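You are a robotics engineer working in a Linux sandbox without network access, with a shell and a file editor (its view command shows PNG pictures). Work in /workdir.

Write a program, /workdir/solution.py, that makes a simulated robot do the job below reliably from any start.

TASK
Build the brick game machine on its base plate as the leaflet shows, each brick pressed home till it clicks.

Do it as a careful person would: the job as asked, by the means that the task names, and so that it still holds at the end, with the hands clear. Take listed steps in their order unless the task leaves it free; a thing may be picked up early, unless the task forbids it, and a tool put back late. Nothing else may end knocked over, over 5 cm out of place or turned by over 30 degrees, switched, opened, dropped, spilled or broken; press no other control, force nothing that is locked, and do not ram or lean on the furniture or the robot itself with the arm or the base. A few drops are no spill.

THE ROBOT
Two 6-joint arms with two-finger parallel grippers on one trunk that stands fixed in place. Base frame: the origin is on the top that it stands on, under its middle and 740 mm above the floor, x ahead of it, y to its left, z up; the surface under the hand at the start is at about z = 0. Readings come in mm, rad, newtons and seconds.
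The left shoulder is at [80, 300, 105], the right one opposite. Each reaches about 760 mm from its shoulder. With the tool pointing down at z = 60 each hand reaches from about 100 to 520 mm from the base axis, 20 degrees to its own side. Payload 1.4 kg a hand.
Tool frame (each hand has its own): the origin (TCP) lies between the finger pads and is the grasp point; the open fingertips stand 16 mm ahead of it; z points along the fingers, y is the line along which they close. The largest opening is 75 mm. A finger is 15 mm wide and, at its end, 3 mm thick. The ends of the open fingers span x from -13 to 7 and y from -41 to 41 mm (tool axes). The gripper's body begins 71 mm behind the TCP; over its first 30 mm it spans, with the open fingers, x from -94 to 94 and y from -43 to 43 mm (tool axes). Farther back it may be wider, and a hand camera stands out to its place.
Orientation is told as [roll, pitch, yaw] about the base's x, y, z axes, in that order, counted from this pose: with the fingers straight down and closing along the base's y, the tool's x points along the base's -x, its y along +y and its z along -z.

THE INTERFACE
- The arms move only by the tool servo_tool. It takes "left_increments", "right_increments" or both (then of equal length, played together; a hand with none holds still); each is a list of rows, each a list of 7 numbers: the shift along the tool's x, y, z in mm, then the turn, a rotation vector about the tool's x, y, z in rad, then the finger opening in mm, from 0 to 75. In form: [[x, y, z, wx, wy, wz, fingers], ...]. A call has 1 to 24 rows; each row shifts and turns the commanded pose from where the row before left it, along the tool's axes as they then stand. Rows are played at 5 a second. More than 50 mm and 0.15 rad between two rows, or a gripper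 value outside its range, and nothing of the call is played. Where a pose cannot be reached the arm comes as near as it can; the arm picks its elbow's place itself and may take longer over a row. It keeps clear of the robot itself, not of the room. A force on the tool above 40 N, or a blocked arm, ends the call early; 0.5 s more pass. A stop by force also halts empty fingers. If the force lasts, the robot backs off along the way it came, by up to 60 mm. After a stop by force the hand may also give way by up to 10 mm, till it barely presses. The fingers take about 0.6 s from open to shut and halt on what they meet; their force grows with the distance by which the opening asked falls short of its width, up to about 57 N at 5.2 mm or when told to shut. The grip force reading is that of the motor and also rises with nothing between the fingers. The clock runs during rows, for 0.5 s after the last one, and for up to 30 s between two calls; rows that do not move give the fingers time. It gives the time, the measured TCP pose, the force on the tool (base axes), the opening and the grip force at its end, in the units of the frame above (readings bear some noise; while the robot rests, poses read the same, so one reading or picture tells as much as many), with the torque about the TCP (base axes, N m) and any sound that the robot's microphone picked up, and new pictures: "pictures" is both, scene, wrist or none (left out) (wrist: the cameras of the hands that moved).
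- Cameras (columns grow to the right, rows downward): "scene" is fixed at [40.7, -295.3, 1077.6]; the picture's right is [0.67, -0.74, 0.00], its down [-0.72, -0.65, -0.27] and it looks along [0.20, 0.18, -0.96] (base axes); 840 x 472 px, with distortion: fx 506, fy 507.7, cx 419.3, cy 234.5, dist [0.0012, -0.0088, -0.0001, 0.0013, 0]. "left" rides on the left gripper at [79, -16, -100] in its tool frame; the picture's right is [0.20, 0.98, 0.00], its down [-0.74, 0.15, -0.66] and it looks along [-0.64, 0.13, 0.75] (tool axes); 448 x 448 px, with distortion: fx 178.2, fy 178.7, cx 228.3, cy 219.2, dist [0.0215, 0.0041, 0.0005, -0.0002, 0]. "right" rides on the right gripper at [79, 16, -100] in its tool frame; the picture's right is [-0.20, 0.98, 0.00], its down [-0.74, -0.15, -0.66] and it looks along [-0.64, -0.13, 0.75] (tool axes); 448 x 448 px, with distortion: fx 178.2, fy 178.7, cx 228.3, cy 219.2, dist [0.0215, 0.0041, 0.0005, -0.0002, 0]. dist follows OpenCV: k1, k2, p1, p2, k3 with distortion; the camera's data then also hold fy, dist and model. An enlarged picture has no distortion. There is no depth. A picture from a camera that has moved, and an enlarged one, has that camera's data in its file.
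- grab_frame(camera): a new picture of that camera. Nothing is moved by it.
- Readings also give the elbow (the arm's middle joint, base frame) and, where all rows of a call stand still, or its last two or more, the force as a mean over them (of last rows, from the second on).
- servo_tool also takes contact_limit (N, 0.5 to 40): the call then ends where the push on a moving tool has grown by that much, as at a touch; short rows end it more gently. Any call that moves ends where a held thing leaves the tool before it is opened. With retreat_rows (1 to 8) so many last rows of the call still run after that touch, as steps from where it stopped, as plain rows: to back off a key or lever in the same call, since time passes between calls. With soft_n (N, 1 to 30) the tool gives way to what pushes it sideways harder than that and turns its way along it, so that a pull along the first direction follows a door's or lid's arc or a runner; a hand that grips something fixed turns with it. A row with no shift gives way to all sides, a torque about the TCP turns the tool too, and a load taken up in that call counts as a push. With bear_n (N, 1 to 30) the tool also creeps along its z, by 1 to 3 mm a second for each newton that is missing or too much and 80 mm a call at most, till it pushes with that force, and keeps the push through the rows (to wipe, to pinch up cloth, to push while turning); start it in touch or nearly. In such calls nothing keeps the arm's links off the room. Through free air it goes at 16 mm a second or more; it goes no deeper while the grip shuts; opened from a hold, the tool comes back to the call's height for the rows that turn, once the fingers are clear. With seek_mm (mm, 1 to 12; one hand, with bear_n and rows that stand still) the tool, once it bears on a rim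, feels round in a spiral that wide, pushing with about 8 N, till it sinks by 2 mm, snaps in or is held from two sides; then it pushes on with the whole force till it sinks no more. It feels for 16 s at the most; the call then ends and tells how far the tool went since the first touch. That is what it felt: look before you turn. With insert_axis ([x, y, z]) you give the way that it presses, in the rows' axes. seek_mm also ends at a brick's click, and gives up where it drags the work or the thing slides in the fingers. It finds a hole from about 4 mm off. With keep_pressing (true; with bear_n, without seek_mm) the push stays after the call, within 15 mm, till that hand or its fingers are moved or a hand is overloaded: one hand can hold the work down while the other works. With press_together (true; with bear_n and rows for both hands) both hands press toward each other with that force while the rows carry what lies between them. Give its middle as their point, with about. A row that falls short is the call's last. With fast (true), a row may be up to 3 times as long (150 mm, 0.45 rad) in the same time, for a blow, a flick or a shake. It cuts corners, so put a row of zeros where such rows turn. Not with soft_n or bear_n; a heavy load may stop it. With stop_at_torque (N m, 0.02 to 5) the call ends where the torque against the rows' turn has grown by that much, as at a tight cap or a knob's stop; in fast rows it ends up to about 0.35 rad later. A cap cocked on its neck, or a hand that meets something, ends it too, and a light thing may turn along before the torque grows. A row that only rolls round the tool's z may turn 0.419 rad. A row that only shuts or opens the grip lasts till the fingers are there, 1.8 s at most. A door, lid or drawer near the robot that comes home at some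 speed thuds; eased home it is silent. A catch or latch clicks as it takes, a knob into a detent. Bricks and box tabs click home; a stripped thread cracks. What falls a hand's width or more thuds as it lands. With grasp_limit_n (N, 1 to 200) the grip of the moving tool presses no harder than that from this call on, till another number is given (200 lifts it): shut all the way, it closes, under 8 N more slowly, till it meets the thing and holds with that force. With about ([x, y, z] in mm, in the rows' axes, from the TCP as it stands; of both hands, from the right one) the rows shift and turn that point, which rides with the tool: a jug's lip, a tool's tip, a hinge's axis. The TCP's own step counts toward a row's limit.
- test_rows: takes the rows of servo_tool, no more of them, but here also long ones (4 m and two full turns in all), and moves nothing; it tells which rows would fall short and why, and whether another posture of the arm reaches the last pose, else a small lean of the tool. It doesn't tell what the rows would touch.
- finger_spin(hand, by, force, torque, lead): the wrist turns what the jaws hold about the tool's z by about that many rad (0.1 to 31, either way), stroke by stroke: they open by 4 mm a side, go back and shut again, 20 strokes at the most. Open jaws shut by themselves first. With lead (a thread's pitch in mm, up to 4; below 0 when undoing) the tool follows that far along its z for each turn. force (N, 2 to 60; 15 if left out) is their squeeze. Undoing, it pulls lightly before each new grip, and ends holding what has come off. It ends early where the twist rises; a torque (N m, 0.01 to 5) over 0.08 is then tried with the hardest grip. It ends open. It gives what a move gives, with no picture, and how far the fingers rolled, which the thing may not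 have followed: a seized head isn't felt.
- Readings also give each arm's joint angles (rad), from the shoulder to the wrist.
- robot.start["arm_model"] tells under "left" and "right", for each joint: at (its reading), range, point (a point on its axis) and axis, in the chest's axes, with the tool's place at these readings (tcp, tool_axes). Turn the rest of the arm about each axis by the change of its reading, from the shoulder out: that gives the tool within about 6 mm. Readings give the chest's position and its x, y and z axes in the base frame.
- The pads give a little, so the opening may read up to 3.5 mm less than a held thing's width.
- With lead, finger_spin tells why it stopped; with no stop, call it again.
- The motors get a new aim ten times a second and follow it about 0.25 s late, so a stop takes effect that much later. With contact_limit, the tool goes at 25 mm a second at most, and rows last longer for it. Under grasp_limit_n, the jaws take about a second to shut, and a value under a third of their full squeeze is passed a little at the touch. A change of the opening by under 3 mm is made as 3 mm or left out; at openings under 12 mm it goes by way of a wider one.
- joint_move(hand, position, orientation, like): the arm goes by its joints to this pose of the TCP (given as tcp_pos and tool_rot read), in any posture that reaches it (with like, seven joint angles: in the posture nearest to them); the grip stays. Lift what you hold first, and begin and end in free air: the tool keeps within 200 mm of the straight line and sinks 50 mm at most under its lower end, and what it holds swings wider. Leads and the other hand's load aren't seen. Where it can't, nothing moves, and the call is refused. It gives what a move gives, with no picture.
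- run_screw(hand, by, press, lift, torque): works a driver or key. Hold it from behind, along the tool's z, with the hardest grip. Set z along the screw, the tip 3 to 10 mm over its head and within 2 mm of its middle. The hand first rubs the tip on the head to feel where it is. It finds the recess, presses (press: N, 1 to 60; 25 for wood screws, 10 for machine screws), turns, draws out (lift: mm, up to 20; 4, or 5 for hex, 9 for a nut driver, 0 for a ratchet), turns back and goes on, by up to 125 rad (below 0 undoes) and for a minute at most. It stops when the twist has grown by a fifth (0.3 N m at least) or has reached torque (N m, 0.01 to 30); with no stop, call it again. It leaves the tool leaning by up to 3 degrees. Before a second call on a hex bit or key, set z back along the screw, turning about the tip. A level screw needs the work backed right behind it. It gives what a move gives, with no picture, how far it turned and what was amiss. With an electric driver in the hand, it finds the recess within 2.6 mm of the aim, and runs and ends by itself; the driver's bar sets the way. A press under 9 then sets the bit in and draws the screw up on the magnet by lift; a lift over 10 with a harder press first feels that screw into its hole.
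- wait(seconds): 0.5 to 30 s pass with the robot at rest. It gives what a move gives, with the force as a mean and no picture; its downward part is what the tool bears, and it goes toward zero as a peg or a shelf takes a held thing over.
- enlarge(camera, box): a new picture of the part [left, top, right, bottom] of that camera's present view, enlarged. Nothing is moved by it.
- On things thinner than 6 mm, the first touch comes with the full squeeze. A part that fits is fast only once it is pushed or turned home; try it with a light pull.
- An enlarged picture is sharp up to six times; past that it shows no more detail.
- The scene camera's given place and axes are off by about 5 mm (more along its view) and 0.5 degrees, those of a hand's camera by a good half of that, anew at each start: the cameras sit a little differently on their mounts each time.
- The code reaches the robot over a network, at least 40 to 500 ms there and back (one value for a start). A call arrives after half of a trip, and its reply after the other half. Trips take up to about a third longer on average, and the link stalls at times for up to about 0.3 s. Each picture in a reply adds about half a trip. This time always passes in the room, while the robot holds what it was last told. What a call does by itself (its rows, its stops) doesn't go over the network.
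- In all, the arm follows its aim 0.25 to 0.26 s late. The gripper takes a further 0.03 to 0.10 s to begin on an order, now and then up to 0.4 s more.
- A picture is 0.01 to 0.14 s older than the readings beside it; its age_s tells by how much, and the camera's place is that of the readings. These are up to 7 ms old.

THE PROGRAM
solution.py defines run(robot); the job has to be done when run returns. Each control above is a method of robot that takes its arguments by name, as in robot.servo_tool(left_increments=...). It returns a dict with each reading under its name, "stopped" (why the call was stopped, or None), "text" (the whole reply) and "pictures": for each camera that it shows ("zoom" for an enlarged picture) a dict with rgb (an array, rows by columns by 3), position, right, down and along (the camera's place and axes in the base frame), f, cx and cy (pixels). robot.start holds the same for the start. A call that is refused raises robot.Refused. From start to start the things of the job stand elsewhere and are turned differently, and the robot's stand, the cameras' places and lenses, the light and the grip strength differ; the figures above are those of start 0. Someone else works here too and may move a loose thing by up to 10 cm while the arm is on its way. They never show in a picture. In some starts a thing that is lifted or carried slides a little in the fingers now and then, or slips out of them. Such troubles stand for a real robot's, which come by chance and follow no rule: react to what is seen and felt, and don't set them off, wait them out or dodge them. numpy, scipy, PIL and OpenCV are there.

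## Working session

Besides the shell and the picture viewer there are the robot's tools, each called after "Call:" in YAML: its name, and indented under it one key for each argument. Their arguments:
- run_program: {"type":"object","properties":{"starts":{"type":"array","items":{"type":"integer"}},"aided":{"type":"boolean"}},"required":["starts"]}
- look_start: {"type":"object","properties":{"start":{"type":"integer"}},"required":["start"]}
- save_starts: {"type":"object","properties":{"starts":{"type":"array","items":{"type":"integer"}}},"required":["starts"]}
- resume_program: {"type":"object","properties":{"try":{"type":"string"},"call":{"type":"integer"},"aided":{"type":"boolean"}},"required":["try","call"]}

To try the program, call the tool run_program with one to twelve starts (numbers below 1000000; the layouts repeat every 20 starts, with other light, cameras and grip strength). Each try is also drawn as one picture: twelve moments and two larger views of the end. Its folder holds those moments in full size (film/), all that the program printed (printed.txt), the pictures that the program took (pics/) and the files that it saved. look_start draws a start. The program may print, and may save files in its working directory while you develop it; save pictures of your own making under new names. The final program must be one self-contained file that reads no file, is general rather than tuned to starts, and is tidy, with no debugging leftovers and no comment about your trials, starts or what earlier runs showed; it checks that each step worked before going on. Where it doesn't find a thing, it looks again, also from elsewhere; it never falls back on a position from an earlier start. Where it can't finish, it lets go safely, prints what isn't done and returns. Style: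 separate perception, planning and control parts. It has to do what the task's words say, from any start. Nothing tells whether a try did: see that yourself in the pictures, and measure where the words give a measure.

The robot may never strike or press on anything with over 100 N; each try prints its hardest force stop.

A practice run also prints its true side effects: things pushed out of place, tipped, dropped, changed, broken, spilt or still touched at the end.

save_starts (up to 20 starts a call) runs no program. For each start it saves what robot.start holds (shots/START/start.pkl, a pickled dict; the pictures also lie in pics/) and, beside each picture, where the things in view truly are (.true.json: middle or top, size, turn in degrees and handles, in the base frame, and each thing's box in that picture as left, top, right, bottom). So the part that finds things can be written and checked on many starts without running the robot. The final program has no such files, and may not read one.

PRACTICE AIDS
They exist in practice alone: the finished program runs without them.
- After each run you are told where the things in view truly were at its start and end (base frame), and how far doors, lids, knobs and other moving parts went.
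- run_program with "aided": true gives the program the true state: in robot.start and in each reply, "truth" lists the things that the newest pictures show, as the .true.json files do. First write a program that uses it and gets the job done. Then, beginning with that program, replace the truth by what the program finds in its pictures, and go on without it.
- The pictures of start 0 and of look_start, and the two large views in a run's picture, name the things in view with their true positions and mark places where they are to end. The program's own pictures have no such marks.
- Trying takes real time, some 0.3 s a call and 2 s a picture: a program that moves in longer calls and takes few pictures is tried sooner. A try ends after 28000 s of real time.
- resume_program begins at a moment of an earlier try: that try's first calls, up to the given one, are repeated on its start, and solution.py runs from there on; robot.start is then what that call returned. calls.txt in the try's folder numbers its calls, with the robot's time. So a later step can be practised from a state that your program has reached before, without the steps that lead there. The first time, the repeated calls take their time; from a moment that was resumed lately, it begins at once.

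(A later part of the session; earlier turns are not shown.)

Call:
run_program:
  starts: [1000,1003,1004,1005,1006,1007,1008,1010,1013,1014,1016,1018]

```text
start 1000: the program ran to its end; ended at 2339 s after 1436 calls; force stops 0; side effects: none; picture: runs/061_start1000/film.png
truly, at the start (base frame, mm): grey base plate middle [312.0, -235.0, 14.0], turned -80.0 degrees; purple two-by-four brick middle [379.0, 136.0, 21.0], turned 146.0 degrees; purple two-by-four brick middle [501.0, 166.0, 21.0], turned -173.0 degrees; black two-by-two brick middle [336.0, -119.0, 21.0], turned 75.0 degrees; purple two-by-four brick middle [506.0, 18.0, 21.0], turned 79.0 degrees; purple one-by-two brick middle [89.0, -455.0, 12.0], turned 110.0 degrees; purple two-by-four brick middle [486.0, -87.0, 21.0], turned -148.0 degrees; purple two-by-four brick middle [216.0, 164.0, 17.0], turned -91.0 degrees; purple one-by-four brick middle [229.0, -538.0, 21.0], turned 55.0 degrees; teal two-by-four sloped brick middle [368.0, -458.0, 21.0], turned 128.0 degrees; black two-by-four building plate middle [387.0, -106.0, 14.0], turned -88.0 degrees; red round brick middle [211.0, 17.0, 8.0], turned 88.0 degrees; white one-by-two building plate middle [156.0, -57.0, 5.0], turned -43.0 degrees; teal two-by-four brick middle [371.0, -546.0, 21.0], turned -122.0 degrees; purple one-by-four brick middle [261.0, -129.0, 21.0], turned 0.0 degrees; yellow two-by-four brick middle [474.0, -476.0, 21.0], turned 86.0 degrees
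truly, at the end (base frame, mm): grey base plate middle [326.0, -229.0, 14.0], turned -81.0 degrees; purple two-by-four brick middle [310.0, -231.0, 27.0], turned 99.0 degrees; purple two-by-four brick middle [328.0, -245.0, 66.0], turned -171.0 degrees; black two-by-two brick middle [310.0, -231.0, 46.0], turned 99.0 degrees; purple two-by-four brick middle [323.0, -213.0, 66.0], turned -171.0 degrees; purple one-by-two brick middle [313.0, -255.0, 46.0], turned 9.0 degrees; teal two-by-four sloped brick middle [326.0, -229.0, 85.0], turned -171.0 degrees; black two-by-four building plate middle [294.0, -234.0, 78.0], turned -82.0 degrees; red round brick middle [282.0, -211.0, 91.0], turned -164.0 degrees; white one-by-two building plate middle [288.0, -251.0, 85.0], turned -82.0 degrees; teal two-by-four brick middle [341.0, -226.0, 104.0], turned -81.0 degrees; yellow two-by-four brick middle [326.0, -229.0, 123.0], turned 99.0 degrees; purple two-by-four building plate middle [342.0, -226.0, 136.0], turned 99.0 degrees; beige project board middle [376.0, -217.0, 5.0], turned -90.0 degrees
Step 2: the purple 2x4 brick is on
Step 2: the purple 2x4 brick is on
Step 3: the purple 2x4 brick is on
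Step 3: the black 2x2 brick is on
Step 4: the purple 1x2 brick is on
Setback: a part of the model has come loose
Step 4: the purple 1x2 brick is on
Step 5: the purple 2x4 brick is on
Step 5: the purple 2x4 brick is on
Step 6: the purple 1x4 brick is on
Step 6: the teal sloped brick is on
Step 7: the black 2x4 plate is on
Step 8: the white 1x2 plate is on
Step 8: the red round brick is on
Step 9: the teal 2x4 brick is on
Step 10: the purple 1x4 brick is on
Step 10: the yellow 2x4 brick is on
Step 11: the purple 2x4 plate is on

start 1003: the program ran to its end; ended at 1555 s after 1140 calls; force stops 0; side effects: none; picture: runs/061_start1003/film.png
truly, at the start (base frame, mm): grey base plate middle [350.0, -5.0, 14.0], turned -88.0 degrees; purple two-by-four brick middle [339.0, 236.0, 21.0], turned 172.0 degrees; purple two-by-four brick middle [227.0, 385.0, 17.0], turned 90.0 degrees; black two-by-two brick middle [289.0, 382.0, 21.0], turned 41.0 degrees; purple two-by-four brick middle [408.0, 120.0, 21.0], turned -87.0 degrees; purple one-by-two brick middle [263.0, -259.0, 21.0], turned -163.0 degrees; purple one-by-two brick middle [191.0, 2.0, 12.0], turned -19.0 degrees; purple two-by-four brick middle [462.0, 34.0, 21.0], turned -89.0 degrees; purple two-by-four brick middle [536.0, 321.0, 21.0], turned -127.0 degrees; purple one-by-four brick middle [252.0, -371.0, 21.0], turned -110.0 degrees; teal two-by-four sloped brick middle [478.0, -283.0, 21.0], turned 144.0 degrees; black two-by-four building plate middle [399.0, -180.0, 14.0], turned 173.0 degrees; red round brick middle [268.0, 81.0, 21.0], turned 113.0 degrees; white one-by-two building plate middle [228.0, 269.0, 11.0], turned 159.0 degrees; teal two-by-four brick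 middle [396.0, -124.0, 21.0], turned 173.0 degrees; purple one-by-four brick middle [188.0, 148.0, 12.0], turned -109.0 degrees
truly, at the end (base frame, mm): grey base plate middle [342.0, -10.0, 14.0], turned -88.0 degrees; purple two-by-four brick middle [326.0, -11.0, 27.0], turned -88.0 degrees; purple two-by-four brick middle [342.0, -26.0, 66.0], turned -178.0 degrees; black two-by-two brick middle [326.0, -11.0, 46.0], turned 2.0 degrees; purple two-by-four brick middle [358.0, -10.0, 27.0], turned -88.0 degrees; purple one-by-two brick middle [325.0, 13.0, 46.0], turned 2.0 degrees; purple two-by-four brick middle [358.0, -10.0, 46.0], turned -88.0 degrees; purple two-by-four brick middle [341.0, 6.0, 66.0], turned -178.0 degrees; purple one-by-four brick middle [366.0, -9.0, 123.0], turned 92.0 degrees; teal two-by-four sloped brick middle [342.0, -10.0, 85.0], turned -178.0 degrees; black two-by-four building plate middle [310.0, -11.0, 78.0], turned 92.0 degrees; red round brick middle [301.0, 13.0, 91.0], turned 68.0 degrees; white one-by-two building plate middle [302.0, -27.0, 85.0], turned -88.0 degrees; teal two-by-four brick middle [358.0, -10.0, 104.0], turned -88.0 degrees; purple one-by-four brick middle [366.0, -9.0, 85.0], turned -88.0 degrees; yellow two-by-four brick middle [342.0, -10.0, 123.0], turned -88.0 degrees
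Step 2: the purple 2x4 brick is on
Setback: the purple 2x4 brick does not lie as it was seen before
Step 2: the purple 2x4 brick is on
Step 3: the purple 2x4 brick is on
Step 3: the black 2x2 brick is on
Step 4: the purple 1x2 brick is on
Step 4: the purple 1x2 brick is on
Step 5: the purple 2x4 brick is on
Step 5: the purple 2x4 brick is on
Step 6: the purple 1x4 brick is on
Step 6: the teal sloped brick is on
Step 7: the black 2x4 plate is on
Setback: the fingers did not come into line with the white 1x2 plate
Step 8: the white 1x2 plate is on
Step 8: the red round brick is on
Step 9: the teal 2x4 brick is on
Step 10: the purple 1x4 brick is on
Step 10: the yellow 2x4 brick is on
Step 11: the purple 2x4 plate is on

start 1004: the program ran to its end; ended at 1703 s after 1216 calls; force stops 0; side effects: none; picture: runs/061_start1004/film.png
truly, at the start (base frame, mm): grey base plate middle [381.0, -220.0, 14.0], turned -79.0 degrees; purple two-by-four brick middle [344.0, 196.0, 17.0], turned -180.0 degrees; purple two-by-four brick middle [508.0, 108.0, 21.0], turned -21.0 degrees; black two-by-two brick middle [340.0, 131.0, 21.0], turned 77.0 degrees; purple two-by-four brick middle [457.0, 201.0, 18.0], turned 73.0 degrees; purple one-by-two brick middle [94.0, -429.0, 12.0], turned 9.0 degrees; purple one-by-two brick middle [135.0, -310.0, 12.0], turned 59.0 degrees; purple two-by-four brick middle [489.0, -247.0, 21.0], turned -84.0 degrees; purple two-by-four brick middle [363.0, -84.0, 21.0], turned 48.0 degrees; purple one-by-four brick middle [151.0, -543.0, 12.0], turned 91.0 degrees; teal two-by-four sloped brick middle [418.0, -545.0, 21.0], turned -175.0 degrees; black two-by-four building plate middle [383.0, -462.0, 14.0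], turned 125.0 degrees; red round brick middle [113.0, -54.0, 12.0], turned 41.0 degrees; white one-by-two building plate middle [154.0, -9.0, 5.0], turned -173.0 degrees; teal two-by-four brick middle [359.0, -343.0, 21.0], turned 89.0 degrees; yellow two-by-four brick middle [347.0, -557.0, 21.0], turned -9.0 degrees
truly, at the end (base frame, mm): grey base plate middle [380.0, -215.0, 14.0], turned -76.0 degrees; purple two-by-four brick middle [396.0, -212.0, 46.0], turned -76.0 degrees; purple two-by-four brick middle [384.0, -231.0, 66.0], turned 14.0 degrees; black two-by-two brick middle [365.0, -219.0, 46.0], turned 14.0 degrees; purple two-by-four brick middle [376.0, -200.0, 66.0], turned -166.0 degrees; purple one-by-two brick middle [359.0, -196.0, 46.0], turned -167.0 degrees; purple one-by-two brick middle [370.0, -242.0, 46.0], turned 14.0 degrees; purple two-by-four brick middle [365.0, -219.0, 27.0], turned -76.0 degrees; purple two-by-four brick middle [396.0, -212.0, 27.0], turned 104.0 degrees; purple one-by-four brick middle [404.0, -210.0, 85.0], turned 103.0 degrees; teal two-by-four sloped brick middle [380.0, -215.0, 85.0], turned -166.0 degrees; black two-by-four building plate middle [349.0, -223.0, 78.0], turned 104.0 degrees; red round brick middle [336.0, -201.0, 91.0], turned -74.0 degrees; white one-by-two building plate middle [345.0, -240.0, 85.0], turned 104.0 degrees; teal two-by-four brick middle [396.0, -212.0, 104.0], turned 103.0 degrees; purple one-by-four brick middle [404.0, -210.0, 123.0], turned -77.0 degrees
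Step 2: the purple 2x4 brick is on
Step 2: the purple 2x4 brick is on
Step 3: the purple 2x4 brick is on
Step 3: the black 2x2 brick is on
Step 4: the purple 1x2 brick is on
Setback: the purple 1x2 brick does not lie as it was seen before
Step 4: the purple 1x2 brick is on
Step 5: the purple 2x4 brick is on
Step 5: the purple 2x4 brick is on
Step 6: the purple 1x4 brick is on
Step 6: the teal sloped brick is on
Step 7: the black 2x4 plate is on
Step 8: the white 1x2 plate is on
Step 8: the red round brick is on
Step 9: the teal 2x4 brick is on
Step 10: the purple 1x4 brick is on
Step 10: the yellow 2x4 brick is on
Step 11: the purple 2x4 plate is on

start 1005: the program ran to its end; ended at 1861 s after 1472 calls; force stops 0; side effects: none; picture: runs/061_start1005/film.png
truly, at the start (base frame, mm): grey base plate middle [318.0, 129.0, 14.0], turned -75.0 degrees; purple two-by-four brick middle [338.0, 477.0, 21.0], turned -67.0 degrees; purple two-by-four brick middle [346.0, 247.0, 21.0], turned -149.0 degrees; black two-by-two brick middle [490.0, 382.0, 16.0], turned 90.0 degrees; purple two-by-four brick middle [335.0, 378.0, 21.0], turned 37.0 degrees; purple one-by-two brick middle [90.0, -126.0, 12.0], turned -175.0 degrees; purple one-by-two brick middle [98.0, -48.0, 12.0], turned -1.0 degrees; purple two-by-four brick middle [454.0, 214.0, 21.0], turned -125.0 degrees; purple two-by-four brick middle [239.0, 484.0, 21.0], turned 179.0 degrees; purple one-by-four brick middle [241.0, -182.0, 21.0], turned -68.0 degrees; teal two-by-four sloped brick middle [343.0, -267.0, 21.0], turned -124.0 degrees; black two-by-four building plate middle [336.0, -65.0, 14.0], turned -88.0 degrees; red round brick middle [140.0, 156.0, 12.0],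 turned -12.0 degrees; teal two-by-four brick middle [312.0, -177.0, 21.0], turned -119.0 degrees; purple one-by-four brick middle [187.0, 130.0, 21.0], turned -105.0 degrees; yellow two-by-four brick middle [401.0, -161.0, 21.0], turned 159.0 degrees
truly, at the end (base frame, mm): grey base plate middle [332.0, 132.0, 14.0], turned -78.0 degrees; purple two-by-four brick middle [316.0, 128.0, 27.0], turned -78.0 degrees; purple two-by-four brick middle [348.0, 135.0, 27.0], turned 102.0 degrees; black two-by-two brick middle [316.0, 128.0, 46.0], turned 102.0 degrees; purple two-by-four brick middle [348.0, 135.0, 46.0], turned -78.0 degrees; purple one-by-two brick middle [311.0, 152.0, 46.0], turned 12.0 degrees; purple two-by-four brick middle [335.0, 116.0, 66.0], turned -168.0 degrees; purple two-by-four brick middle [329.0, 147.0, 66.0], turned -168.0 degrees; teal two-by-four sloped brick middle [332.0, 132.0, 85.0], turned -168.0 degrees; black two-by-four building plate middle [301.0, 125.0, 78.0], turned -78.0 degrees; red round brick middle [288.0, 147.0, 91.0], turned 67.0 degrees; white one-by-two building plate middle [296.0, 108.0, 85.0], turned -78.0 degrees; teal two-by-four brick middle [348.0, 135.0, 104.0], turned -78.0 degrees; yellow two-by-four brick middle [332.0, 132.0, 123.0], turned -78.0 degrees; purple two-by-four building plate middle [348.0, 135.0, 136.0], turned 102.0 degrees; beige project board middle [326.0, 85.0, 5.0], turned -90.0 degrees
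Step 2: the purple 2x4 brick is on
Step 2: the purple 2x4 brick is on
Step 3: the purple 2x4 brick is on
Step 3: the black 2x2 brick is on
Step 4: the purple 1x2 brick is on
Step 4: the purple 1x2 brick is on
Step 5: the purple 2x4 brick is on
Step 5: the purple 2x4 brick is on
Step 6: the purple 1x4 brick is on
Step 6: the teal sloped brick is on
Step 7: the black 2x4 plate is on
Step 8: the white 1x2 plate is on
Step 8: the red round brick is on
Step 9: the teal 2x4 brick is on
Setback: a part of the model has come loose
Step 10: the purple 1x4 brick is on
Step 10: the yellow 2x4 brick is on
Step 11: the purple 2x4 plate is on

start 1006: the program ran to its end; ended at 1796 s after 1366 calls; force stops 0; side effects: none; picture: runs/061_start1006/film.png
truly, at the start (base frame, mm): grey base plate middle [271.0, -157.0, 14.0], turned -178.0 degrees; purple two-by-four brick middle [481.0, 171.0, 19.0], turned -112.0 degrees; purple two-by-four brick middle [341.0, 217.0, 21.0], turned -137.0 degrees; black two-by-two brick middle [292.0, -36.0, 21.0], turned -127.0 degrees; purple two-by-four brick middle [392.0, 293.0, 17.0], turned 1.0 degrees; purple one-by-two brick middle [249.0, -450.0, 21.0], turned -39.0 degrees; purple one-by-two brick middle [137.0, -86.0, 12.0], turned -26.0 degrees; purple two-by-four brick middle [403.0, -129.0, 21.0], turned 18.0 degrees; purple two-by-four brick middle [272.0, 98.0, 21.0], turned 92.0 degrees; purple one-by-four brick middle [177.0, -417.0, 21.0], turned 120.0 degrees; teal two-by-four sloped brick middle [286.0, -373.0, 21.0], turned 27.0 degrees; black two-by-four building plate middle [345.0, -301.0, 14.0], turned -169.0 degrees; red round brick middle [161.0, -235.0, 8.0], turned -92.0 degrees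; white one-by-two building plate middle [196.0, 225.0, 14.0], turned 168.0 degrees; teal two-by-four brick middle [271.0, -271.0, 21.0], turned 93.0 degrees; purple one-by-four brick middle [81.0, 146.0, 12.0], turned -159.0 degrees
truly, at the end (base frame, mm): grey base plate middle [271.0, -155.0, 14.0], turned -178.0 degrees; purple two-by-four brick middle [272.0, -171.0, 66.0], turned -178.0 degrees; purple two-by-four brick middle [287.0, -154.0, 46.0], turned 92.0 degrees; purple two-by-four brick middle [271.0, -139.0, 66.0], turned -178.0 degrees; purple one-by-four brick middle [295.0, -154.0, 85.0], turned -88.0 degrees; teal two-by-four sloped brick middle [271.0, -155.0, 85.0], turned -178.0 degrees; black two-by-four building plate middle [239.0, -156.0, 78.0], turned -88.0 degrees; red round brick middle [230.0, -132.0, 91.0], turned 18.0 degrees; white one-by-two building plate middle [232.0, -172.0, 85.0], turned -88.0 degrees; teal two-by-four brick middle [287.0, -154.0, 104.0], turned -88.0 degrees; purple one-by-four brick middle [295.0, -154.0, 123.0], turned -88.0 degrees; yellow two-by-four brick middle [271.0, -155.0, 123.0], turned 92.0 degrees; purple two-by-four building plate middle [287.0, -154.0, 136.0], turned -88.0 degrees; beige project board middle [324.0, -121.0, 5.0], turned -90.0 degrees
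Setback: the purple 2x4 brick does not lie as it was seen before
Step 2: the purple 2x4 brick is on
Step 2: the purple 2x4 brick is on
Step 3: the purple 2x4 brick is on
Step 3: the black 2x2 brick is on
Step 4: the purple 1x2 brick is on
Step 4: the purple 1x2 brick is on
Step 5: the purple 2x4 brick is on
Step 5: the purple 2x4 brick is on
Step 6: the purple 1x4 brick is on
Step 6: the teal sloped brick is on
Step 7: the black 2x4 plate is on
Setback: a part of the model has come loose
Step 8: the white 1x2 plate is on
Step 8: the red round brick is on
Step 9: the teal 2x4 brick is on
Step 10: the purple 1x4 brick is on
Step 10: the yellow 2x4 brick is on
Step 11: the purple 2x4 plate is on

start 1007: the program ran to its end; ended at 1365 s after 1130 calls; force stops 0; side effects: none; picture: runs/061_start1007/film.png
truly, at the start (base frame, mm): grey base plate middle [383.0, 57.0, 14.0], turned -72.0 degrees; purple two-by-four brick middle [446.0, 385.0, 21.0], turned 73.0 degrees; purple two-by-four brick middle [336.0, 501.0, 16.0], turned 178.0 degrees; black two-by-two brick middle [375.0, 184.0, 21.0], turned 111.0 degrees; purple two-by-four brick middle [482.0, 464.0, 21.0], turned 151.0 degrees; purple one-by-two brick middle [258.0, -248.0, 21.0], turned 93.0 degrees; purple one-by-two brick middle [132.0, 6.0, 12.0], turned -158.0 degrees; purple two-by-four brick middle [474.0, 280.0, 21.0], turned 66.0 degrees; purple two-by-four brick middle [351.0, 297.0, 21.0], turned -132.0 degrees; purple one-by-four brick middle [111.0, -152.0, 12.0], turned -98.0 degrees; teal two-by-four sloped brick middle [445.0, -173.0, 21.0], turned -172.0 degrees; black two-by-four building plate middle [378.0, -66.0, 14.0], turned -89.0 degrees; red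 round brick middle [227.0, 112.0, 21.0], turned 77.0 degrees; white one-by-two building plate middle [245.0, 34.0, 14.0], turned -85.0 degrees; teal two-by-four brick middle [314.0, -65.0, 21.0], turned 92.0 degrees; purple one-by-four brick middle [233.0, 160.0, 21.0], turned 166.0 degrees
truly, at the end (base frame, mm): grey base plate middle [383.0, 60.0, 14.0], turned -71.0 degrees; purple two-by-four brick middle [368.0, 55.0, 27.0], turned 109.0 degrees; purple two-by-four brick middle [389.0, 45.0, 66.0], turned 19.0 degrees; black two-by-two brick middle [368.0, 55.0, 46.0], turned 109.0 degrees; purple two-by-four brick middle [399.0, 65.0, 46.0], turned 109.0 degrees; purple one-by-two brick middle [361.0, 78.0, 46.0], turned 19.0 degrees; purple two-by-four brick middle [378.0, 75.0, 66.0], turned 19.0 degrees; purple two-by-four brick middle [399.0, 65.0, 27.0], turned 109.0 degrees; purple one-by-four brick middle [406.0, 68.0, 123.0], turned -71.0 degrees; teal two-by-four sloped brick middle [384.0, 60.0, 85.0], turned -161.0 degrees; black two-by-four building plate middle [353.0, 50.0, 78.0], turned -71.0 degrees; red round brick middle [338.0, 70.0, 91.0], turned 54.0 degrees; white one-by-two building plate middle [351.0, 32.0, 85.0], turned -71.0 degrees; teal two-by-four brick middle [399.0, 65.0, 104.0], turned 109.0 degrees; purple one-by-four brick middle [406.0, 68.0, 85.0], turned 109.0 degrees; yellow two-by-four brick middle [384.0, 60.0, 123.0], turned 109.0 degrees
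Step 2: the purple 2x4 brick is on
Step 2: the purple 2x4 brick is on
Step 3: the purple 2x4 brick is on
Step 3: the black 2x2 brick is on
Setback: the purple 1x2 brick does not lie as it was seen before
Step 4: the purple 1x2 brick is on
Step 4: the purple 1x2 brick is on
Step 5: the purple 2x4 brick is on
Step 5: the purple 2x4 brick is on
Step 6: the purple 1x4 brick is on
Step 6: the teal sloped brick is on
Step 7: the black 2x4 plate is on
Step 8: the white 1x2 plate is on
Step 8: the red round brick is on
Step 9: the teal 2x4 brick is on
Step 10: the purple 1x4 brick is on
Step 10: the yellow 2x4 brick is on
Step 11: the purple 2x4 plate is on

start 1008: the program ran to its end; ended at 2060 s after 1313 calls; force stops 0; side effects: none; picture: runs/061_start1008/film.png
truly, at the start (base frame, mm): grey base plate middle [319.0, -134.0, 14.0], turned -124.0 degrees; purple two-by-four brick middle [472.0, 128.0, 21.0], turned 3.0 degrees; purple two-by-four brick middle [321.0, 280.0, 21.0], turned 137.0 degrees; black two-by-two brick middle [324.0, 108.0, 21.0], turned 136.0 degrees; purple two-by-four brick middle [388.0, 52.0, 21.0], turned -176.0 degrees; purple one-by-two brick middle [177.0, -350.0, 12.0], turned -33.0 degrees; purple one-by-two brick middle [250.0, -280.0, 21.0], turned -78.0 degrees; purple two-by-four brick middle [443.0, -38.0, 21.0], turned -151.0 degrees; purple two-by-four brick middle [213.0, 286.0, 16.0], turned 83.0 degrees; purple one-by-four brick middle [203.0, -482.0, 17.0], turned 129.0 degrees; teal two-by-four sloped brick middle [314.0, -345.0, 21.0], turned 173.0 degrees; black two-by-four building plate middle [380.0, -431.0, 14.0], turned 173.0 degrees; red round brick middle [211.0, -101.0, 12.0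], turned -55.0 degrees; white one-by-two building plate middle [187.0, -256.0, 5.0], turned -3.0 degrees; teal two-by-four brick middle [321.0, -266.0, 21.0], turned 93.0 degrees; purple one-by-four brick middle [216.0, 213.0, 19.0], turned 41.0 degrees
truly, at the end (base frame, mm): grey base plate middle [322.0, -139.0, 14.0], turned -124.0 degrees; purple two-by-four brick middle [335.0, -148.0, 46.0], turned 56.0 degrees; purple two-by-four brick middle [331.0, -126.0, 66.0], turned 146.0 degrees; black two-by-two brick middle [309.0, -130.0, 46.0], turned 56.0 degrees; purple two-by-four brick middle [309.0, -130.0, 27.0], turned 56.0 degrees; purple one-by-two brick middle [295.0, -150.0, 46.0], turned -34.0 degrees; purple two-by-four brick middle [335.0, -148.0, 27.0], turned -124.0 degrees; purple two-by-four brick middle [313.0, -152.0, 66.0], turned -34.0 degrees; purple one-by-four brick middle [342.0, -152.0, 85.0], turned -124.0 degrees; teal two-by-four sloped brick middle [322.0, -139.0, 85.0], turned 146.0 degrees; black two-by-four building plate middle [296.0, -121.0, 78.0], turned -124.0 degrees; red round brick middle [302.0, -97.0, 91.0], turned -117.0 degrees; white one-by-two building plate middle [280.0, -130.0, 85.0], turned -125.0 degrees; teal two-by-four brick middle [335.0, -148.0, 104.0], turned -124.0 degrees; purple one-by-four brick middle [342.0, -152.0, 123.0], turned -124.0 degrees; yellow two-by-four brick middle [322.0, -139.0, 123.0], turned -124.0 degrees
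Step 2: the purple 2x4 brick is on
Step 2: the purple 2x4 brick is on
Step 3: the purple 2x4 brick is on
Step 3: the black 2x2 brick is on
Step 4: the purple 1x2 brick is on
Setback: the purple 1x2 brick does not lie as it was seen before
Step 4: the purple 1x2 brick is on
Step 5: the purple 2x4 brick is on
Step 5: the purple 2x4 brick is on
Step 6: the purple 1x4 brick is on
Step 6: the teal sloped brick is on
Step 7: the black 2x4 plate is on
Step 8: the white 1x2 plate is on
Step 8: the red round brick is on
Step 9: the teal 2x4 brick is on
Step 10: the purple 1x4 brick is on
Step 10: the yellow 2x4 brick is on
Step 11: the purple 2x4 plate is on

start 1010: the program ran to its end; ended at 1509 s after 1263 calls; force stops 0; side effects: none; picture: runs/061_start1010/film.png
truly, at the start (base frame, mm): grey base plate middle [349.0, -151.0, 14.0], turned -106.0 degrees; purple two-by-four brick middle [539.0, 191.0, 18.0], turned -43.0 degrees; purple two-by-four brick middle [314.0, 91.0, 21.0], turned 52.0 degrees; black two-by-two brick middle [269.0, 275.0, 21.0], turned -37.0 degrees; purple two-by-four brick middle [503.0, 275.0, 21.0], turned -19.0 degrees; purple one-by-two brick middle [215.0, -193.0, 18.0], turned 144.0 degrees; purple two-by-four brick middle [446.0, -5.0, 21.0], turned -127.0 degrees; purple two-by-four brick middle [407.0, 293.0, 19.0], turned 96.0 degrees; purple one-by-four brick middle [211.0, -354.0, 18.0], turned -162.0 degrees; teal two-by-four sloped brick middle [312.0, -401.0, 21.0], turned -177.0 degrees; black two-by-four building plate middle [443.0, -359.0, 14.0], turned -84.0 degrees; red round brick middle [197.0, 86.0, 12.0], turned 88.0 degrees; white one-by-two building plate middle [102.0, 147.0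, 5.0], turned -172.0 degrees; teal two-by-four brick middle [365.0, -52.0, 21.0], turned -165.0 degrees; purple one-by-four brick middle [145.0, 44.0, 12.0], turned 134.0 degrees; yellow two-by-four brick middle [375.0, -398.0, 21.0], turned 96.0 degrees
truly, at the end (base frame, mm): grey base plate middle [366.0, -159.0, 14.0], turned -109.0 degrees; purple two-by-four brick middle [360.0, -174.0, 66.0], turned -19.0 degrees; purple two-by-four brick middle [381.0, -164.0, 27.0], turned 71.0 degrees; black two-by-two brick middle [350.0, -153.0, 46.0], turned 161.0 degrees; purple two-by-four brick middle [381.0, -164.0, 46.0], turned -109.0 degrees; purple one-by-two brick middle [358.0, -131.0, 46.0], turned 161.0 degrees; purple one-by-two brick middle [343.0, -176.0, 46.0], turned -19.0 degrees; purple two-by-four brick middle [350.0, -153.0, 27.0], turned -109.0 degrees; purple two-by-four brick middle [371.0, -144.0, 66.0], turned -19.0 degrees; purple one-by-four brick middle [388.0, -167.0, 123.0], turned -109.0 degrees; teal two-by-four sloped brick middle [366.0, -159.0, 85.0], turned 161.0 degrees; black two-by-four building plate middle [335.0, -148.0, 78.0], turned -109.0 degrees; red round brick middle [336.0, -123.0, 91.0], turned 127.0 degrees; white one-by-two building plate middle [323.0, -160.0, 85.0], turned 71.0 degrees; teal two-by-four brick middle [381.0, -164.0, 104.0], turned -109.0 degrees; purple one-by-four brick middle [388.0, -167.0, 85.0], turned 71.0 degrees
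Step 2: the purple 2x4 brick is on
Step 2: the purple 2x4 brick is on
Step 3: the purple 2x4 brick is on
Setback: the black 2x2 brick pushes the model along
Setback: the black 2x2 brick does not lie as it was seen before
Step 3: the black 2x2 brick is on
Step 4: the purple 1x2 brick is on
Step 4: the purple 1x2 brick is on
Step 5: the purple 2x4 brick is on
Step 5: the purple 2x4 brick is on
Step 6: the purple 1x4 brick is on
Step 6: the teal sloped brick is on
Step 7: the black 2x4 plate is on
Setback: the fingers did not come into line with the white 1x2 plate
Step 8: the white 1x2 plate is on
Step 8: the red round brick is on
Step 9: the teal 2x4 brick is on
Step 10: the purple 1x4 brick is on
Step 10: the yellow 2x4 brick is on
Step 11: the purple 2x4 plate is on

start 1013: the program ran to its end; ended at 1873 s after 1357 calls; force stops 0; side effects: none; picture: runs/061_start1013/film.png
truly, at the start (base frame, mm): grey base plate middle [399.0, 40.0, 14.0], turned -32.0 degrees; purple two-by-four brick middle [330.0, 429.0, 21.0], turned -58.0 degrees; purple two-by-four brick middle [394.0, 280.0, 21.0], turned 76.0 degrees; black two-by-two brick middle [325.0, 324.0, 21.0], turned -135.0 degrees; purple two-by-four brick middle [247.0, 432.0, 21.0], turned -155.0 degrees; purple one-by-two brick middle [215.0, -273.0, 17.0], turned -33.0 degrees; purple one-by-two brick middle [205.0, -91.0, 8.0], turned 59.0 degrees; purple two-by-four brick middle [485.0, 227.0, 21.0], turned -4.0 degrees; purple two-by-four brick middle [489.0, 410.0, 21.0], turned -135.0 degrees; purple one-by-four brick middle [235.0, -338.0, 21.0], turned 79.0 degrees; teal two-by-four sloped brick middle [320.0, -214.0, 21.0], turned 0.0 degrees; black two-by-four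 building plate middle [432.0, -225.0, 14.0], turned 180.0 degrees; red round brick middle [309.0, 197.0, 21.0], turned 166.0 degrees; white one-by-two building plate middle [200.0, 160.0, 5.0], turned 30.0 degrees; teal two-by-four brick middle [321.0, -116.0, 21.0], turned 93.0 degrees; purple one-by-four brick middle [279.0, 153.0, 21.0], turned -22.0 degrees
truly, at the end (base frame, mm): grey base plate middle [405.0, 35.0, 14.0], turned -31.0 degrees; purple two-by-four brick middle [391.0, 43.0, 27.0], turned -121.0 degrees; purple two-by-four brick middle [418.0, 26.0, 27.0], turned -121.0 degrees; black two-by-two brick middle [391.0, 43.0, 46.0], turned -121.0 degrees; purple two-by-four brick middle [396.0, 21.0, 66.0], turned -31.0 degrees; purple one-by-two brick middle [403.0, 63.0, 46.0], turned -31.0 degrees; purple one-by-two brick middle [379.0, 22.0, 46.0], turned -31.0 degrees; purple two-by-four brick middle [418.0, 26.0, 46.0], turned -121.0 degrees; purple two-by-four brick middle [413.0, 48.0, 66.0], turned 149.0 degrees; purple one-by-four brick middle [425.0, 22.0, 85.0], turned -121.0 degrees; teal two-by-four sloped brick middle [405.0, 34.0, 85.0], turned 149.0 degrees; black two-by-four building plate middle [377.0, 51.0, 78.0], turned -121.0 degrees; red round brick middle [383.0, 75.0, 91.0], turned 178.0 degrees; white one-by-two building plate middle [362.0, 41.0, 85.0], turned 59.0 degrees; teal two-by-four brick middle [419.0, 26.0, 104.0], turned 59.0 degrees; purple one-by-four brick middle [426.0, 22.0, 123.0], turned 59.0 degrees
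Step 2: the purple 2x4 brick is on
Step 2: the purple 2x4 brick is on
Step 3: the purple 2x4 brick is on
Step 3: the black 2x2 brick is on
Step 4: the purple 1x2 brick is on
Step 4: the purple 1x2 brick is on
Step 5: the purple 2x4 brick is on
Step 5: the purple 2x4 brick is on
Step 6: the purple 1x4 brick is on
Step 6: the teal sloped brick is on
Step 7: the black 2x4 plate is on
Setback: the fingers did not come into line with the white 1x2 plate
Step 8: the white 1x2 plate is on
Step 8: the red round brick is on
Step 9: the teal 2x4 brick is on
Step 10: the purple 1x4 brick is on
Step 10: the yellow 2x4 brick is on
Step 11: the purple 2x4 plate is on

start 1014: the program ran to its end; ended at 1780 s after 1392 calls; force stops 0; side effects: none; picture: runs/061_start1014/film.png
truly, at the start (base frame, mm): grey base plate middle [382.0, -222.0, 14.0], turned -18.0 degrees; purple two-by-four brick middle [320.0, 88.0, 21.0], turned 54.0 degrees; purple two-by-four brick middle [382.0, -112.0, 21.0], turned 82.0 degrees; black two-by-two brick middle [395.0, 35.0, 21.0], turned -146.0 degrees; purple two-by-four brick middle [473.0, 82.0, 21.0], turned 143.0 degrees; purple one-by-two brick middle [192.0, -554.0, 12.0], turned 143.0 degrees; purple one-by-two brick middle [218.0, -268.0, 8.0], turned 104.0 degrees; purple two-by-four brick middle [484.0, -18.0, 21.0], turned 118.0 degrees; purple two-by-four brick middle [326.0, -7.0, 21.0], turned 93.0 degrees; purple one-by-four brick middle [99.0, -515.0, 12.0], turned -52.0 degrees; teal two-by-four sloped brick middle [447.0, -551.0, 21.0], turned 9.0 degrees; black two-by-four building plate middle [479.0, -465.0, 14.0], turned 163.0 degrees; red round brick middle [258.0, -155.0, 21.0],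 turned -152.0 degrees; white one-by-two building plate middle [150.0, -291.0, 5.0], turned 11.0 degrees; teal two-by-four brick middle [395.0, -313.0, 21.0], turned 3.0 degrees; purple one-by-four brick middle [205.0, -24.0, 8.0], turned 84.0 degrees
truly, at the end (base frame, mm): grey base plate middle [384.0, -229.0, 14.0], turned -19.0 degrees; purple two-by-four brick middle [400.0, -234.0, 27.0], turned 71.0 degrees; purple two-by-four brick middle [400.0, -234.0, 46.0], turned 71.0 degrees; black two-by-two brick middle [369.0, -223.0, 46.0], turned 161.0 degrees; purple two-by-four brick middle [379.0, -244.0, 66.0], turned 161.0 degrees; purple one-by-two brick middle [377.0, -201.0, 46.0], turned -19.0 degrees; purple one-by-two brick middle [361.0, -246.0, 46.0], turned -19.0 degrees; purple two-by-four brick middle [369.0, -223.0, 27.0], turned 71.0 degrees; purple one-by-four brick middle [407.0, -237.0, 85.0], turned 71.0 degrees; teal two-by-four sloped brick middle [384.0, -229.0, 85.0], turned 161.0 degrees; black two-by-four building plate middle [354.0, -218.0, 78.0], turned -109.0 degrees; red round brick middle [355.0, -193.0, 91.0], turned -83.0 degrees; white one-by-two building plate middle [341.0, -231.0, 85.0], turned -109.0 degrees; teal two-by-four brick middle [400.0, -234.0, 104.0], turned -109.0 degrees; purple one-by-four brick middle [407.0, -236.0, 123.0], turned -109.0 degrees; yellow two-by-four brick middle [384.0, -229.0, 123.0], turned -109.0 degrees
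Step 2: the purple 2x4 brick is on
Step 2: the purple 2x4 brick is on
Step 3: the purple 2x4 brick is on
Setback: the black 2x2 brick does not lie as it was seen before
Step 3: the black 2x2 brick is on
Step 4: the purple 1x2 brick is on
Step 4: the purple 1x2 brick is on
Step 5: the purple 2x4 brick is on
Step 5: the purple 2x4 brick is on
Step 6: the purple 1x4 brick is on
Step 6: the teal sloped brick is on
Step 7: the black 2x4 plate is on
Step 8: the white 1x2 plate is on
Step 8: the red round brick is on
Setback: the teal 2x4 brick was lost from sight
Step 9: the teal 2x4 brick is on
Step 10: the purple 1x4 brick is on
Step 10: the yellow 2x4 brick is on
Step 11: the purple 2x4 plate is on

start 1016: the program ran to its end; ended at 2920 s after 1726 calls; force stops 0; side effects: none; picture: runs/061_start1016/film.png
truly, at the start (base frame, mm): grey base plate middle [265.0, -69.0, 14.0], turned -111.0 degrees; purple two-by-four brick middle [398.0, 352.0, 17.0], turned 9.0 degrees; purple two-by-four brick middle [277.0, 342.0, 19.0], turned 125.0 degrees; black two-by-two brick middle [274.0, -167.0, 21.0], turned -117.0 degrees; purple two-by-four brick middle [465.0, 215.0, 21.0], turned -3.0 degrees; purple one-by-two brick middle [211.0, -308.0, 21.0], turned -97.0 degrees; purple one-by-two brick middle [161.0, -268.0, 17.0], turned 149.0 degrees; purple two-by-four brick middle [409.0, 101.0, 21.0], turned 129.0 degrees; purple two-by-four brick middle [272.0, 154.0, 21.0], turned 92.0 degrees; purple one-by-four brick middle [154.0, -437.0, 8.0], turned 78.0 degrees; teal two-by-four sloped brick middle [434.0, -305.0, 21.0], turned 84.0 degrees; black two-by-four building plate middle [286.0, -331.0, 14.0], turned 91.0 degrees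; red round brick middle [147.0, 53.0, 8.0], turned 88.0 degrees; white one-by-two building plate middle [165.0, -5.0, 11.0], turned 132.0 degrees; teal two-by-four brick middle [371.0, -404.0, 21.0], turned -123.0 degrees; purple one-by-four brick middle [131.0, 103.0, 12.0], turned 3.0 degrees
truly, at the end (base frame, mm): grey base plate middle [272.0, -66.0, 14.0], turned -112.0 degrees; purple two-by-four brick middle [266.0, -81.0, 66.0], turned 158.0 degrees; purple two-by-four brick middle [278.0, -51.0, 66.0], turned -22.0 degrees; purple two-by-four brick middle [287.0, -72.0, 46.0], turned -112.0 degrees; purple one-by-two brick middle [248.0, -82.0, 46.0], turned -22.0 degrees; purple two-by-four brick middle [287.0, -72.0, 27.0], turned 68.0 degrees; purple two-by-four brick middle [257.0, -60.0, 27.0], turned 68.0 degrees; purple one-by-four brick middle [294.0, -75.0, 123.0], turned -112.0 degrees; teal two-by-four sloped brick middle [272.0, -66.0, 85.0], turned 158.0 degrees; black two-by-four building plate middle [243.0, -54.0, 78.0], turned 68.0 degrees; red round brick middle [244.0, -28.0, 91.0], turned 179.0 degrees; white one-by-two building plate middle [229.0, -65.0, 85.0], turned -113.0 degrees; teal two-by-four brick middle [287.0, -72.0, 104.0], turned -112.0 degrees; purple one-by-four brick middle [294.0, -75.0, 85.0], turned -112.0 degrees; yellow two-by-four brick middle [272.0, -66.0, 123.0], turned -112.0 degrees; purple two-by-four building plate middle [287.0, -72.0, 136.0], turned -112.0 degrees
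Step 2: the purple 2x4 brick is on
Step 2: the purple 2x4 brick is on
Step 3: the purple 2x4 brick is on
Step 3: the black 2x2 brick is on
Step 4: the purple 1x2 brick is on
Step 4: the purple 1x2 brick is on
Step 5: the purple 2x4 brick is on
Step 5: the purple 2x4 brick is on
Step 6: the purple 1x4 brick is on
Step 6: the teal sloped brick is on
Step 7: the black 2x4 plate is on
Setback: a part of the model has come loose
Setback: a part of the model has come loose
Step 8: the white 1x2 plate is on
Step 8: the red round brick is on
Step 9: the teal 2x4 brick is on
Step 10: the purple 1x4 brick is on
Step 10: the yellow 2x4 brick is on
Step 11: the purple 2x4 plate is on

start 1018: the program ran to its end; ended at 1391 s after 1181 calls; force stops 0; side effects: none; picture: runs/061_start1018/film.png
truly, at the start (base frame, mm): grey base plate middle [272.0, -10.0, 14.0], turned 105.0 degrees; purple two-by-four brick middle [268.0, 194.0, 21.0], turned 41.0 degrees; purple two-by-four brick middle [423.0, 291.0, 21.0], turned -172.0 degrees; black two-by-two brick middle [348.0, 171.0, 21.0], turned 120.0 degrees; purple two-by-four brick middle [341.0, 287.0, 21.0], turned 113.0 degrees; purple one-by-two brick middle [250.0, -364.0, 21.0], turned -106.0 degrees; purple one-by-two brick middle [61.0, -126.0, 12.0], turned -17.0 degrees; purple two-by-four brick middle [431.0, 169.0, 21.0], turned -170.0 degrees; purple two-by-four brick middle [313.0, 376.0, 20.0], turned -69.0 degrees; purple one-by-four brick middle [184.0, -303.0, 21.0], turned 110.0 degrees; teal two-by-four sloped brick middle [312.0, -354.0, 21.0], turned 139.0 degrees; black two-by-four building plate middle [435.0, -291.0, 14.0], turned -22.0 degrees; red round brick middle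 [164.0, 219.0, 12.0], turned 19.0 degrees; white one-by-two building plate middle [130.0, 153.0, 5.0], turned -73.0 degrees; teal two-by-four brick middle [277.0, -189.0, 21.0], turned -50.0 degrees; purple one-by-four brick middle [189.0, 137.0, 21.0], turned 83.0 degrees
truly, at the end (base frame, mm): grey base plate middle [278.0, -4.0, 14.0], turned 105.0 degrees; purple two-by-four brick middle [262.0, -8.0, 27.0], turned 105.0 degrees; purple two-by-four brick middle [293.0, 0.0, 46.0], turned 105.0 degrees; black two-by-two brick middle [263.0, -8.0, 46.0], turned -165.0 degrees; purple two-by-four brick middle [293.0, 0.0, 27.0], turned 105.0 degrees; purple one-by-two brick middle [256.0, 15.0, 46.0], turned 15.0 degrees; purple two-by-four brick middle [274.0, 11.0, 66.0], turned -165.0 degrees; purple two-by-four brick middle [282.0, -20.0, 66.0], turned -165.0 degrees; teal two-by-four sloped brick middle [278.0, -4.0, 85.0], turned -165.0 degrees; black two-by-four building plate middle [247.0, -13.0, 78.0], turned 105.0 degrees; red round brick middle [233.0, 9.0, 91.0], turned -34.0 degrees; white one-by-two building plate middle [244.0, -30.0, 85.0], turned -75.0 degrees; teal two-by-four brick middle [294.0, 0.0, 104.0], turned 105.0 degrees; yellow two-by-four brick middle [278.0, -4.0, 123.0], turned -75.0 degrees; purple two-by-four building plate middle [294.0, 0.0, 136.0], turned -75.0 degrees; beige project board middle [325.0, -29.0, 5.0], turned -90.0 degrees
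Step 2: the purple 2x4 brick is on
Step 2: the purple 2x4 brick is on
Step 3: the purple 2x4 brick is on
Step 3: the black 2x2 brick is on
Step 4: the purple 1x2 brick is on
Step 4: the purple 1x2 brick is on
Step 5: the purple 2x4 brick is on
Step 5: the purple 2x4 brick is on
Step 6: the purple 1x4 brick is on
Step 6: the teal sloped brick is on
Step 7: the black 2x4 plate is on
Step 8: the white 1x2 plate is on
Step 8: the red round brick is on
Step 9: the teal 2x4 brick is on
Step 10: the purple 1x4 brick is on
Step 10: the yellow 2x4 brick is on
Step 11: the purple 2x4 plate is on
```

```bash
cd /workdir && cmp solution.py tmp/final_061.py && echo same && ls runs | tail -13 && tail -n 3 runs/061_start*/printed.txt | cut -c1-120 && ls runs/061_start1000 runs/061_start1000/film
```

```text
same
060_start910
061_start1000
061_start1003
061_start1004
061_start1005
061_start1006
061_start1007
061_start1008
061_start1010
061_start1013
061_start1014
061_start1016
061_start1018
==> runs/061_start1000/printed.txt <==
Step 10: the purple 1x4 brick is on
Step 10: the yellow 2x4 brick is on
Step 11: the purple 2x4 plate is on

==> runs/061_start1003/printed.txt <==
Step 10: the purple 1x4 brick is on
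Step 10: the yellow 2x4 brick is on
Step 11: the purple 2x4 plate is on

==> runs/061_start1004/printed.txt <==
Step 10: the purple 1x4 brick is on
Step 10: the yellow 2x4 brick is on
Step 11: the purple 2x4 plate is on

==> runs/061_start1005/printed.txt <==
Step 10: the purple 1x4 brick is on
Step 10: the yellow 2x4 brick is on
Step 11: the purple 2x4 plate is on

==> runs/061_start1006/printed.txt <==
Step 10: the purple 1x4 brick is on
Step 10: the yellow 2x4 brick is on
Step 11: the purple 2x4 plate is on

==> runs/061_start1007/printed.txt <==
Step 10: the purple 1x4 brick is on
Step 10: the yellow 2x4 brick is on
Step 11: the purple 2x4 plate is on

==> runs/061_start1008/printed.txt <==
Step 10: the purple 1x4 brick is on
Step 10: the yellow 2x4 brick is on
Step 11: the purple 2x4 plate is on

==> runs/061_start1010/printed.txt <==
Step 10: the purple 1x4 brick is on
Step 10: the yellow 2x4 brick is on
Step 11: the purple 2x4 plate is on

==> runs/061_start1013/printed.txt <==
Step 10: the purple 1x4 brick is on
Step 10: the yellow 2x4 brick is on
Step 11: the purple 2x4 plate is on

==> runs/061_start1014/printed.txt <==
Step 10: the purple 1x4 brick is on
Step 10: the yellow 2x4 brick is on
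Step 11: the purple 2x4 plate is on

==> runs/061_start1016/printed.txt <==
Step 10: the purple 1x4 brick is on
Step 10: the yellow 2x4 brick is on
Step 11: the purple 2x4 plate is on

==> runs/061_start1018/printed.txt <==
Step 10: the purple 1x4 brick is on
Step 10: the yellow 2x4 brick is on
Step 11: the purple 2x4 plate is on
runs/061_start1000:
calls.txt
film
film.png
pics
printed.txt
solution.py

runs/061_start1000/film:
00_0s.png
01_58s.png
02_111s.png
03_187s.png
04_327s.png
05_501s.png
06_823s.png
07_1017s.png
08_1257s.png
09_1547s.png
10_1906s.png
11_2339s.png
```

View /workdir/runs/061_start1000/film.png

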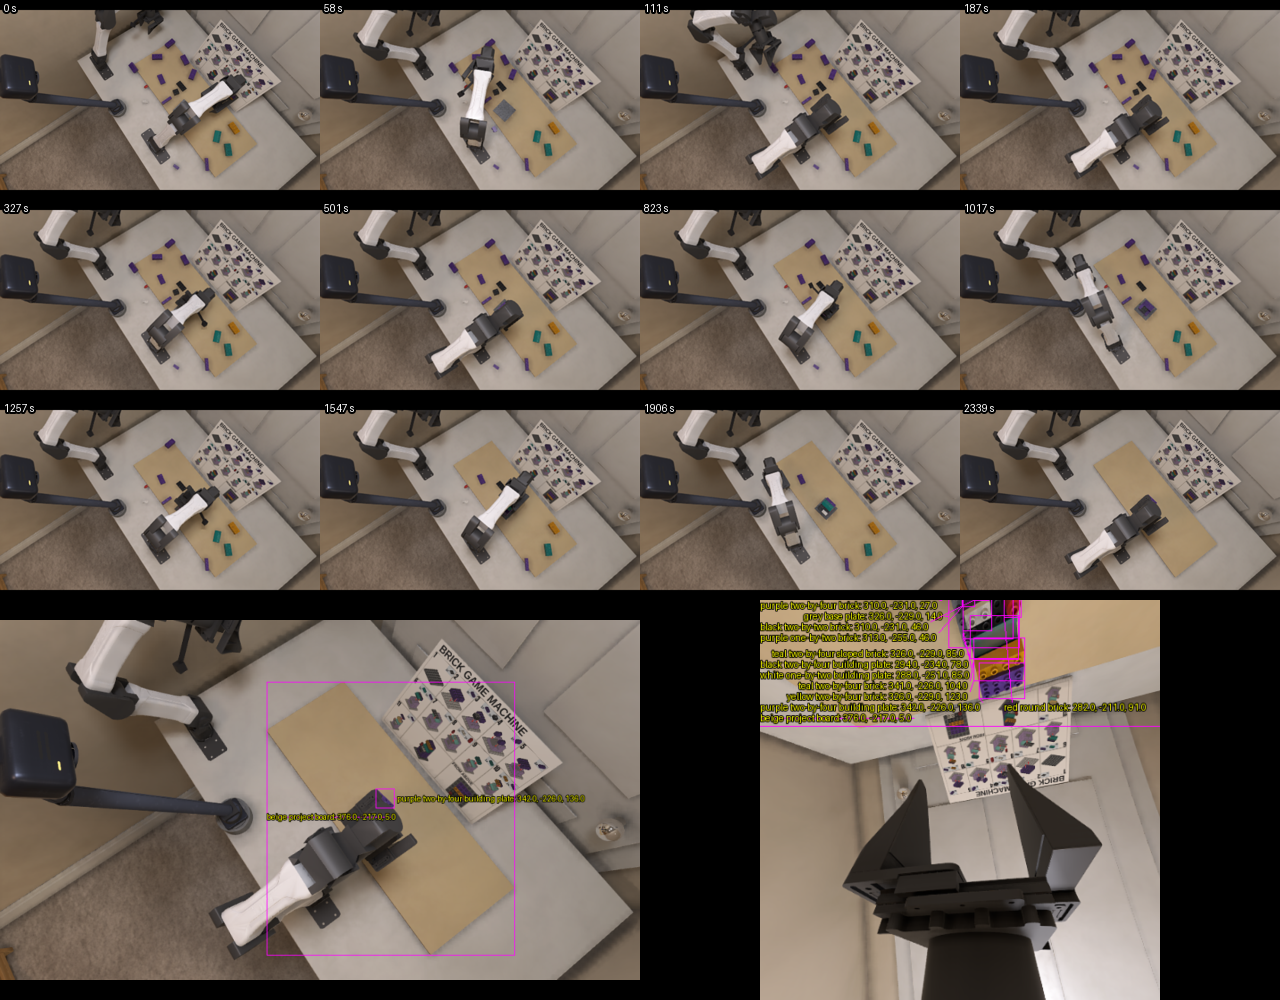

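```bash
cd /workdir && for d in runs/061_*; do echo $d $(ls $d/pics | grep -v json | tail -3 | tr '\n' ' '); done; tail -12 runs/061_start1010/calls.txt | cut -c1-220; cat tmp/cs.py
```

```text
runs/061_start1000 991_zoom.png 994_zoom.png 997_zoom.png
runs/061_start1003 971_zoom.png 993_zoom.png 998_zoom.png
runs/061_start1004 992_zoom.png 994_zoom.png 998_zoom.png
runs/061_start1005 993_zoom.png 996_zoom.png 999_zoom.png
runs/061_start1006 992_zoom.png 994_zoom.png 999_zoom.png
runs/061_start1007 968_zoom.png 977_zoom.png 998_zoom.png
runs/061_start1008 971_zoom.png 978_zoom.png 997_zoom.png
runs/061_start1010 990_zoom.png 994_zoom.png 997_zoom.png
runs/061_start1013 989_zoom.png 991_zoom.png 999_zoom.png
runs/061_start1014 987_zoom.png 993_zoom.png 995_zoom.png
runs/061_start1016 980_zoom.png 989_zoom.png 999_zoom.png
runs/061_start1018 977_zoom.png 980_zoom.png 988_zoom.png
1252 1488.4 s servo_tool
1253 1490.4 s servo_tool
1254 1492.4 s servo_tool
1255 1494.4 s servo_tool
1256 1495.4 s servo_tool
1257 1496.6 s servo_tool
1258 1497.4 s servo_tool
1259 1498.6 s servo_tool
1260 1503.7 s servo_tool
1261 1503.8 s enlarge
1262 1505.4 s joint_move
1263 1509.2 s servo_tool
import sys,glob,json,cv2,numpy as np
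run=sys.argv[1];lo,hi=int(sys.argv[2]),int(sys.argv[3]);gap=int(sys.argv[4]) if len(sys.argv)>4 else 4
S=int(sys.argv[5]) if len(sys.argv)>5 else 140;N=1400//S
d=f'/workdir/runs/{run}'
calls=[int(l.split()[0]) for l in open(d+'/calls.txt') if 'enlarge' in l]
fs=sorted(glob.glob(d+'/pics/*_zoom.png'),key=lambda f:int(f.split('/')[-1].split('_')[0]))
assert len(fs)<=len(calls)
if len(fs)<len(calls): print('pics',len(fs),'of',len(calls),fs[-1])
ims=[]
for i,(c,f) in enumerate(zip(calls,fs)):
    if lo<=c<=hi and (i+1==len(calls) or calls[i+1]-c>=gap):
        im=cv2.resize(cv2.imread(f),(S,S),interpolation=cv2.INTER_AREA)
        for col,w in(((0,0,0),3),((255,255,255),1)):cv2.putText(im,str(c),(2,14),0,.5,col,w,cv2.LINE_AA)
        ims.append(im)
print(len(ims))
while len(ims)%N: ims.append(ims[0]*0)
cv2.imwrite('/workdir/tmp/a.png',np.vstack([np.hstack(ims[i:i+N]) for i in range(0,len(ims),N)]))
```

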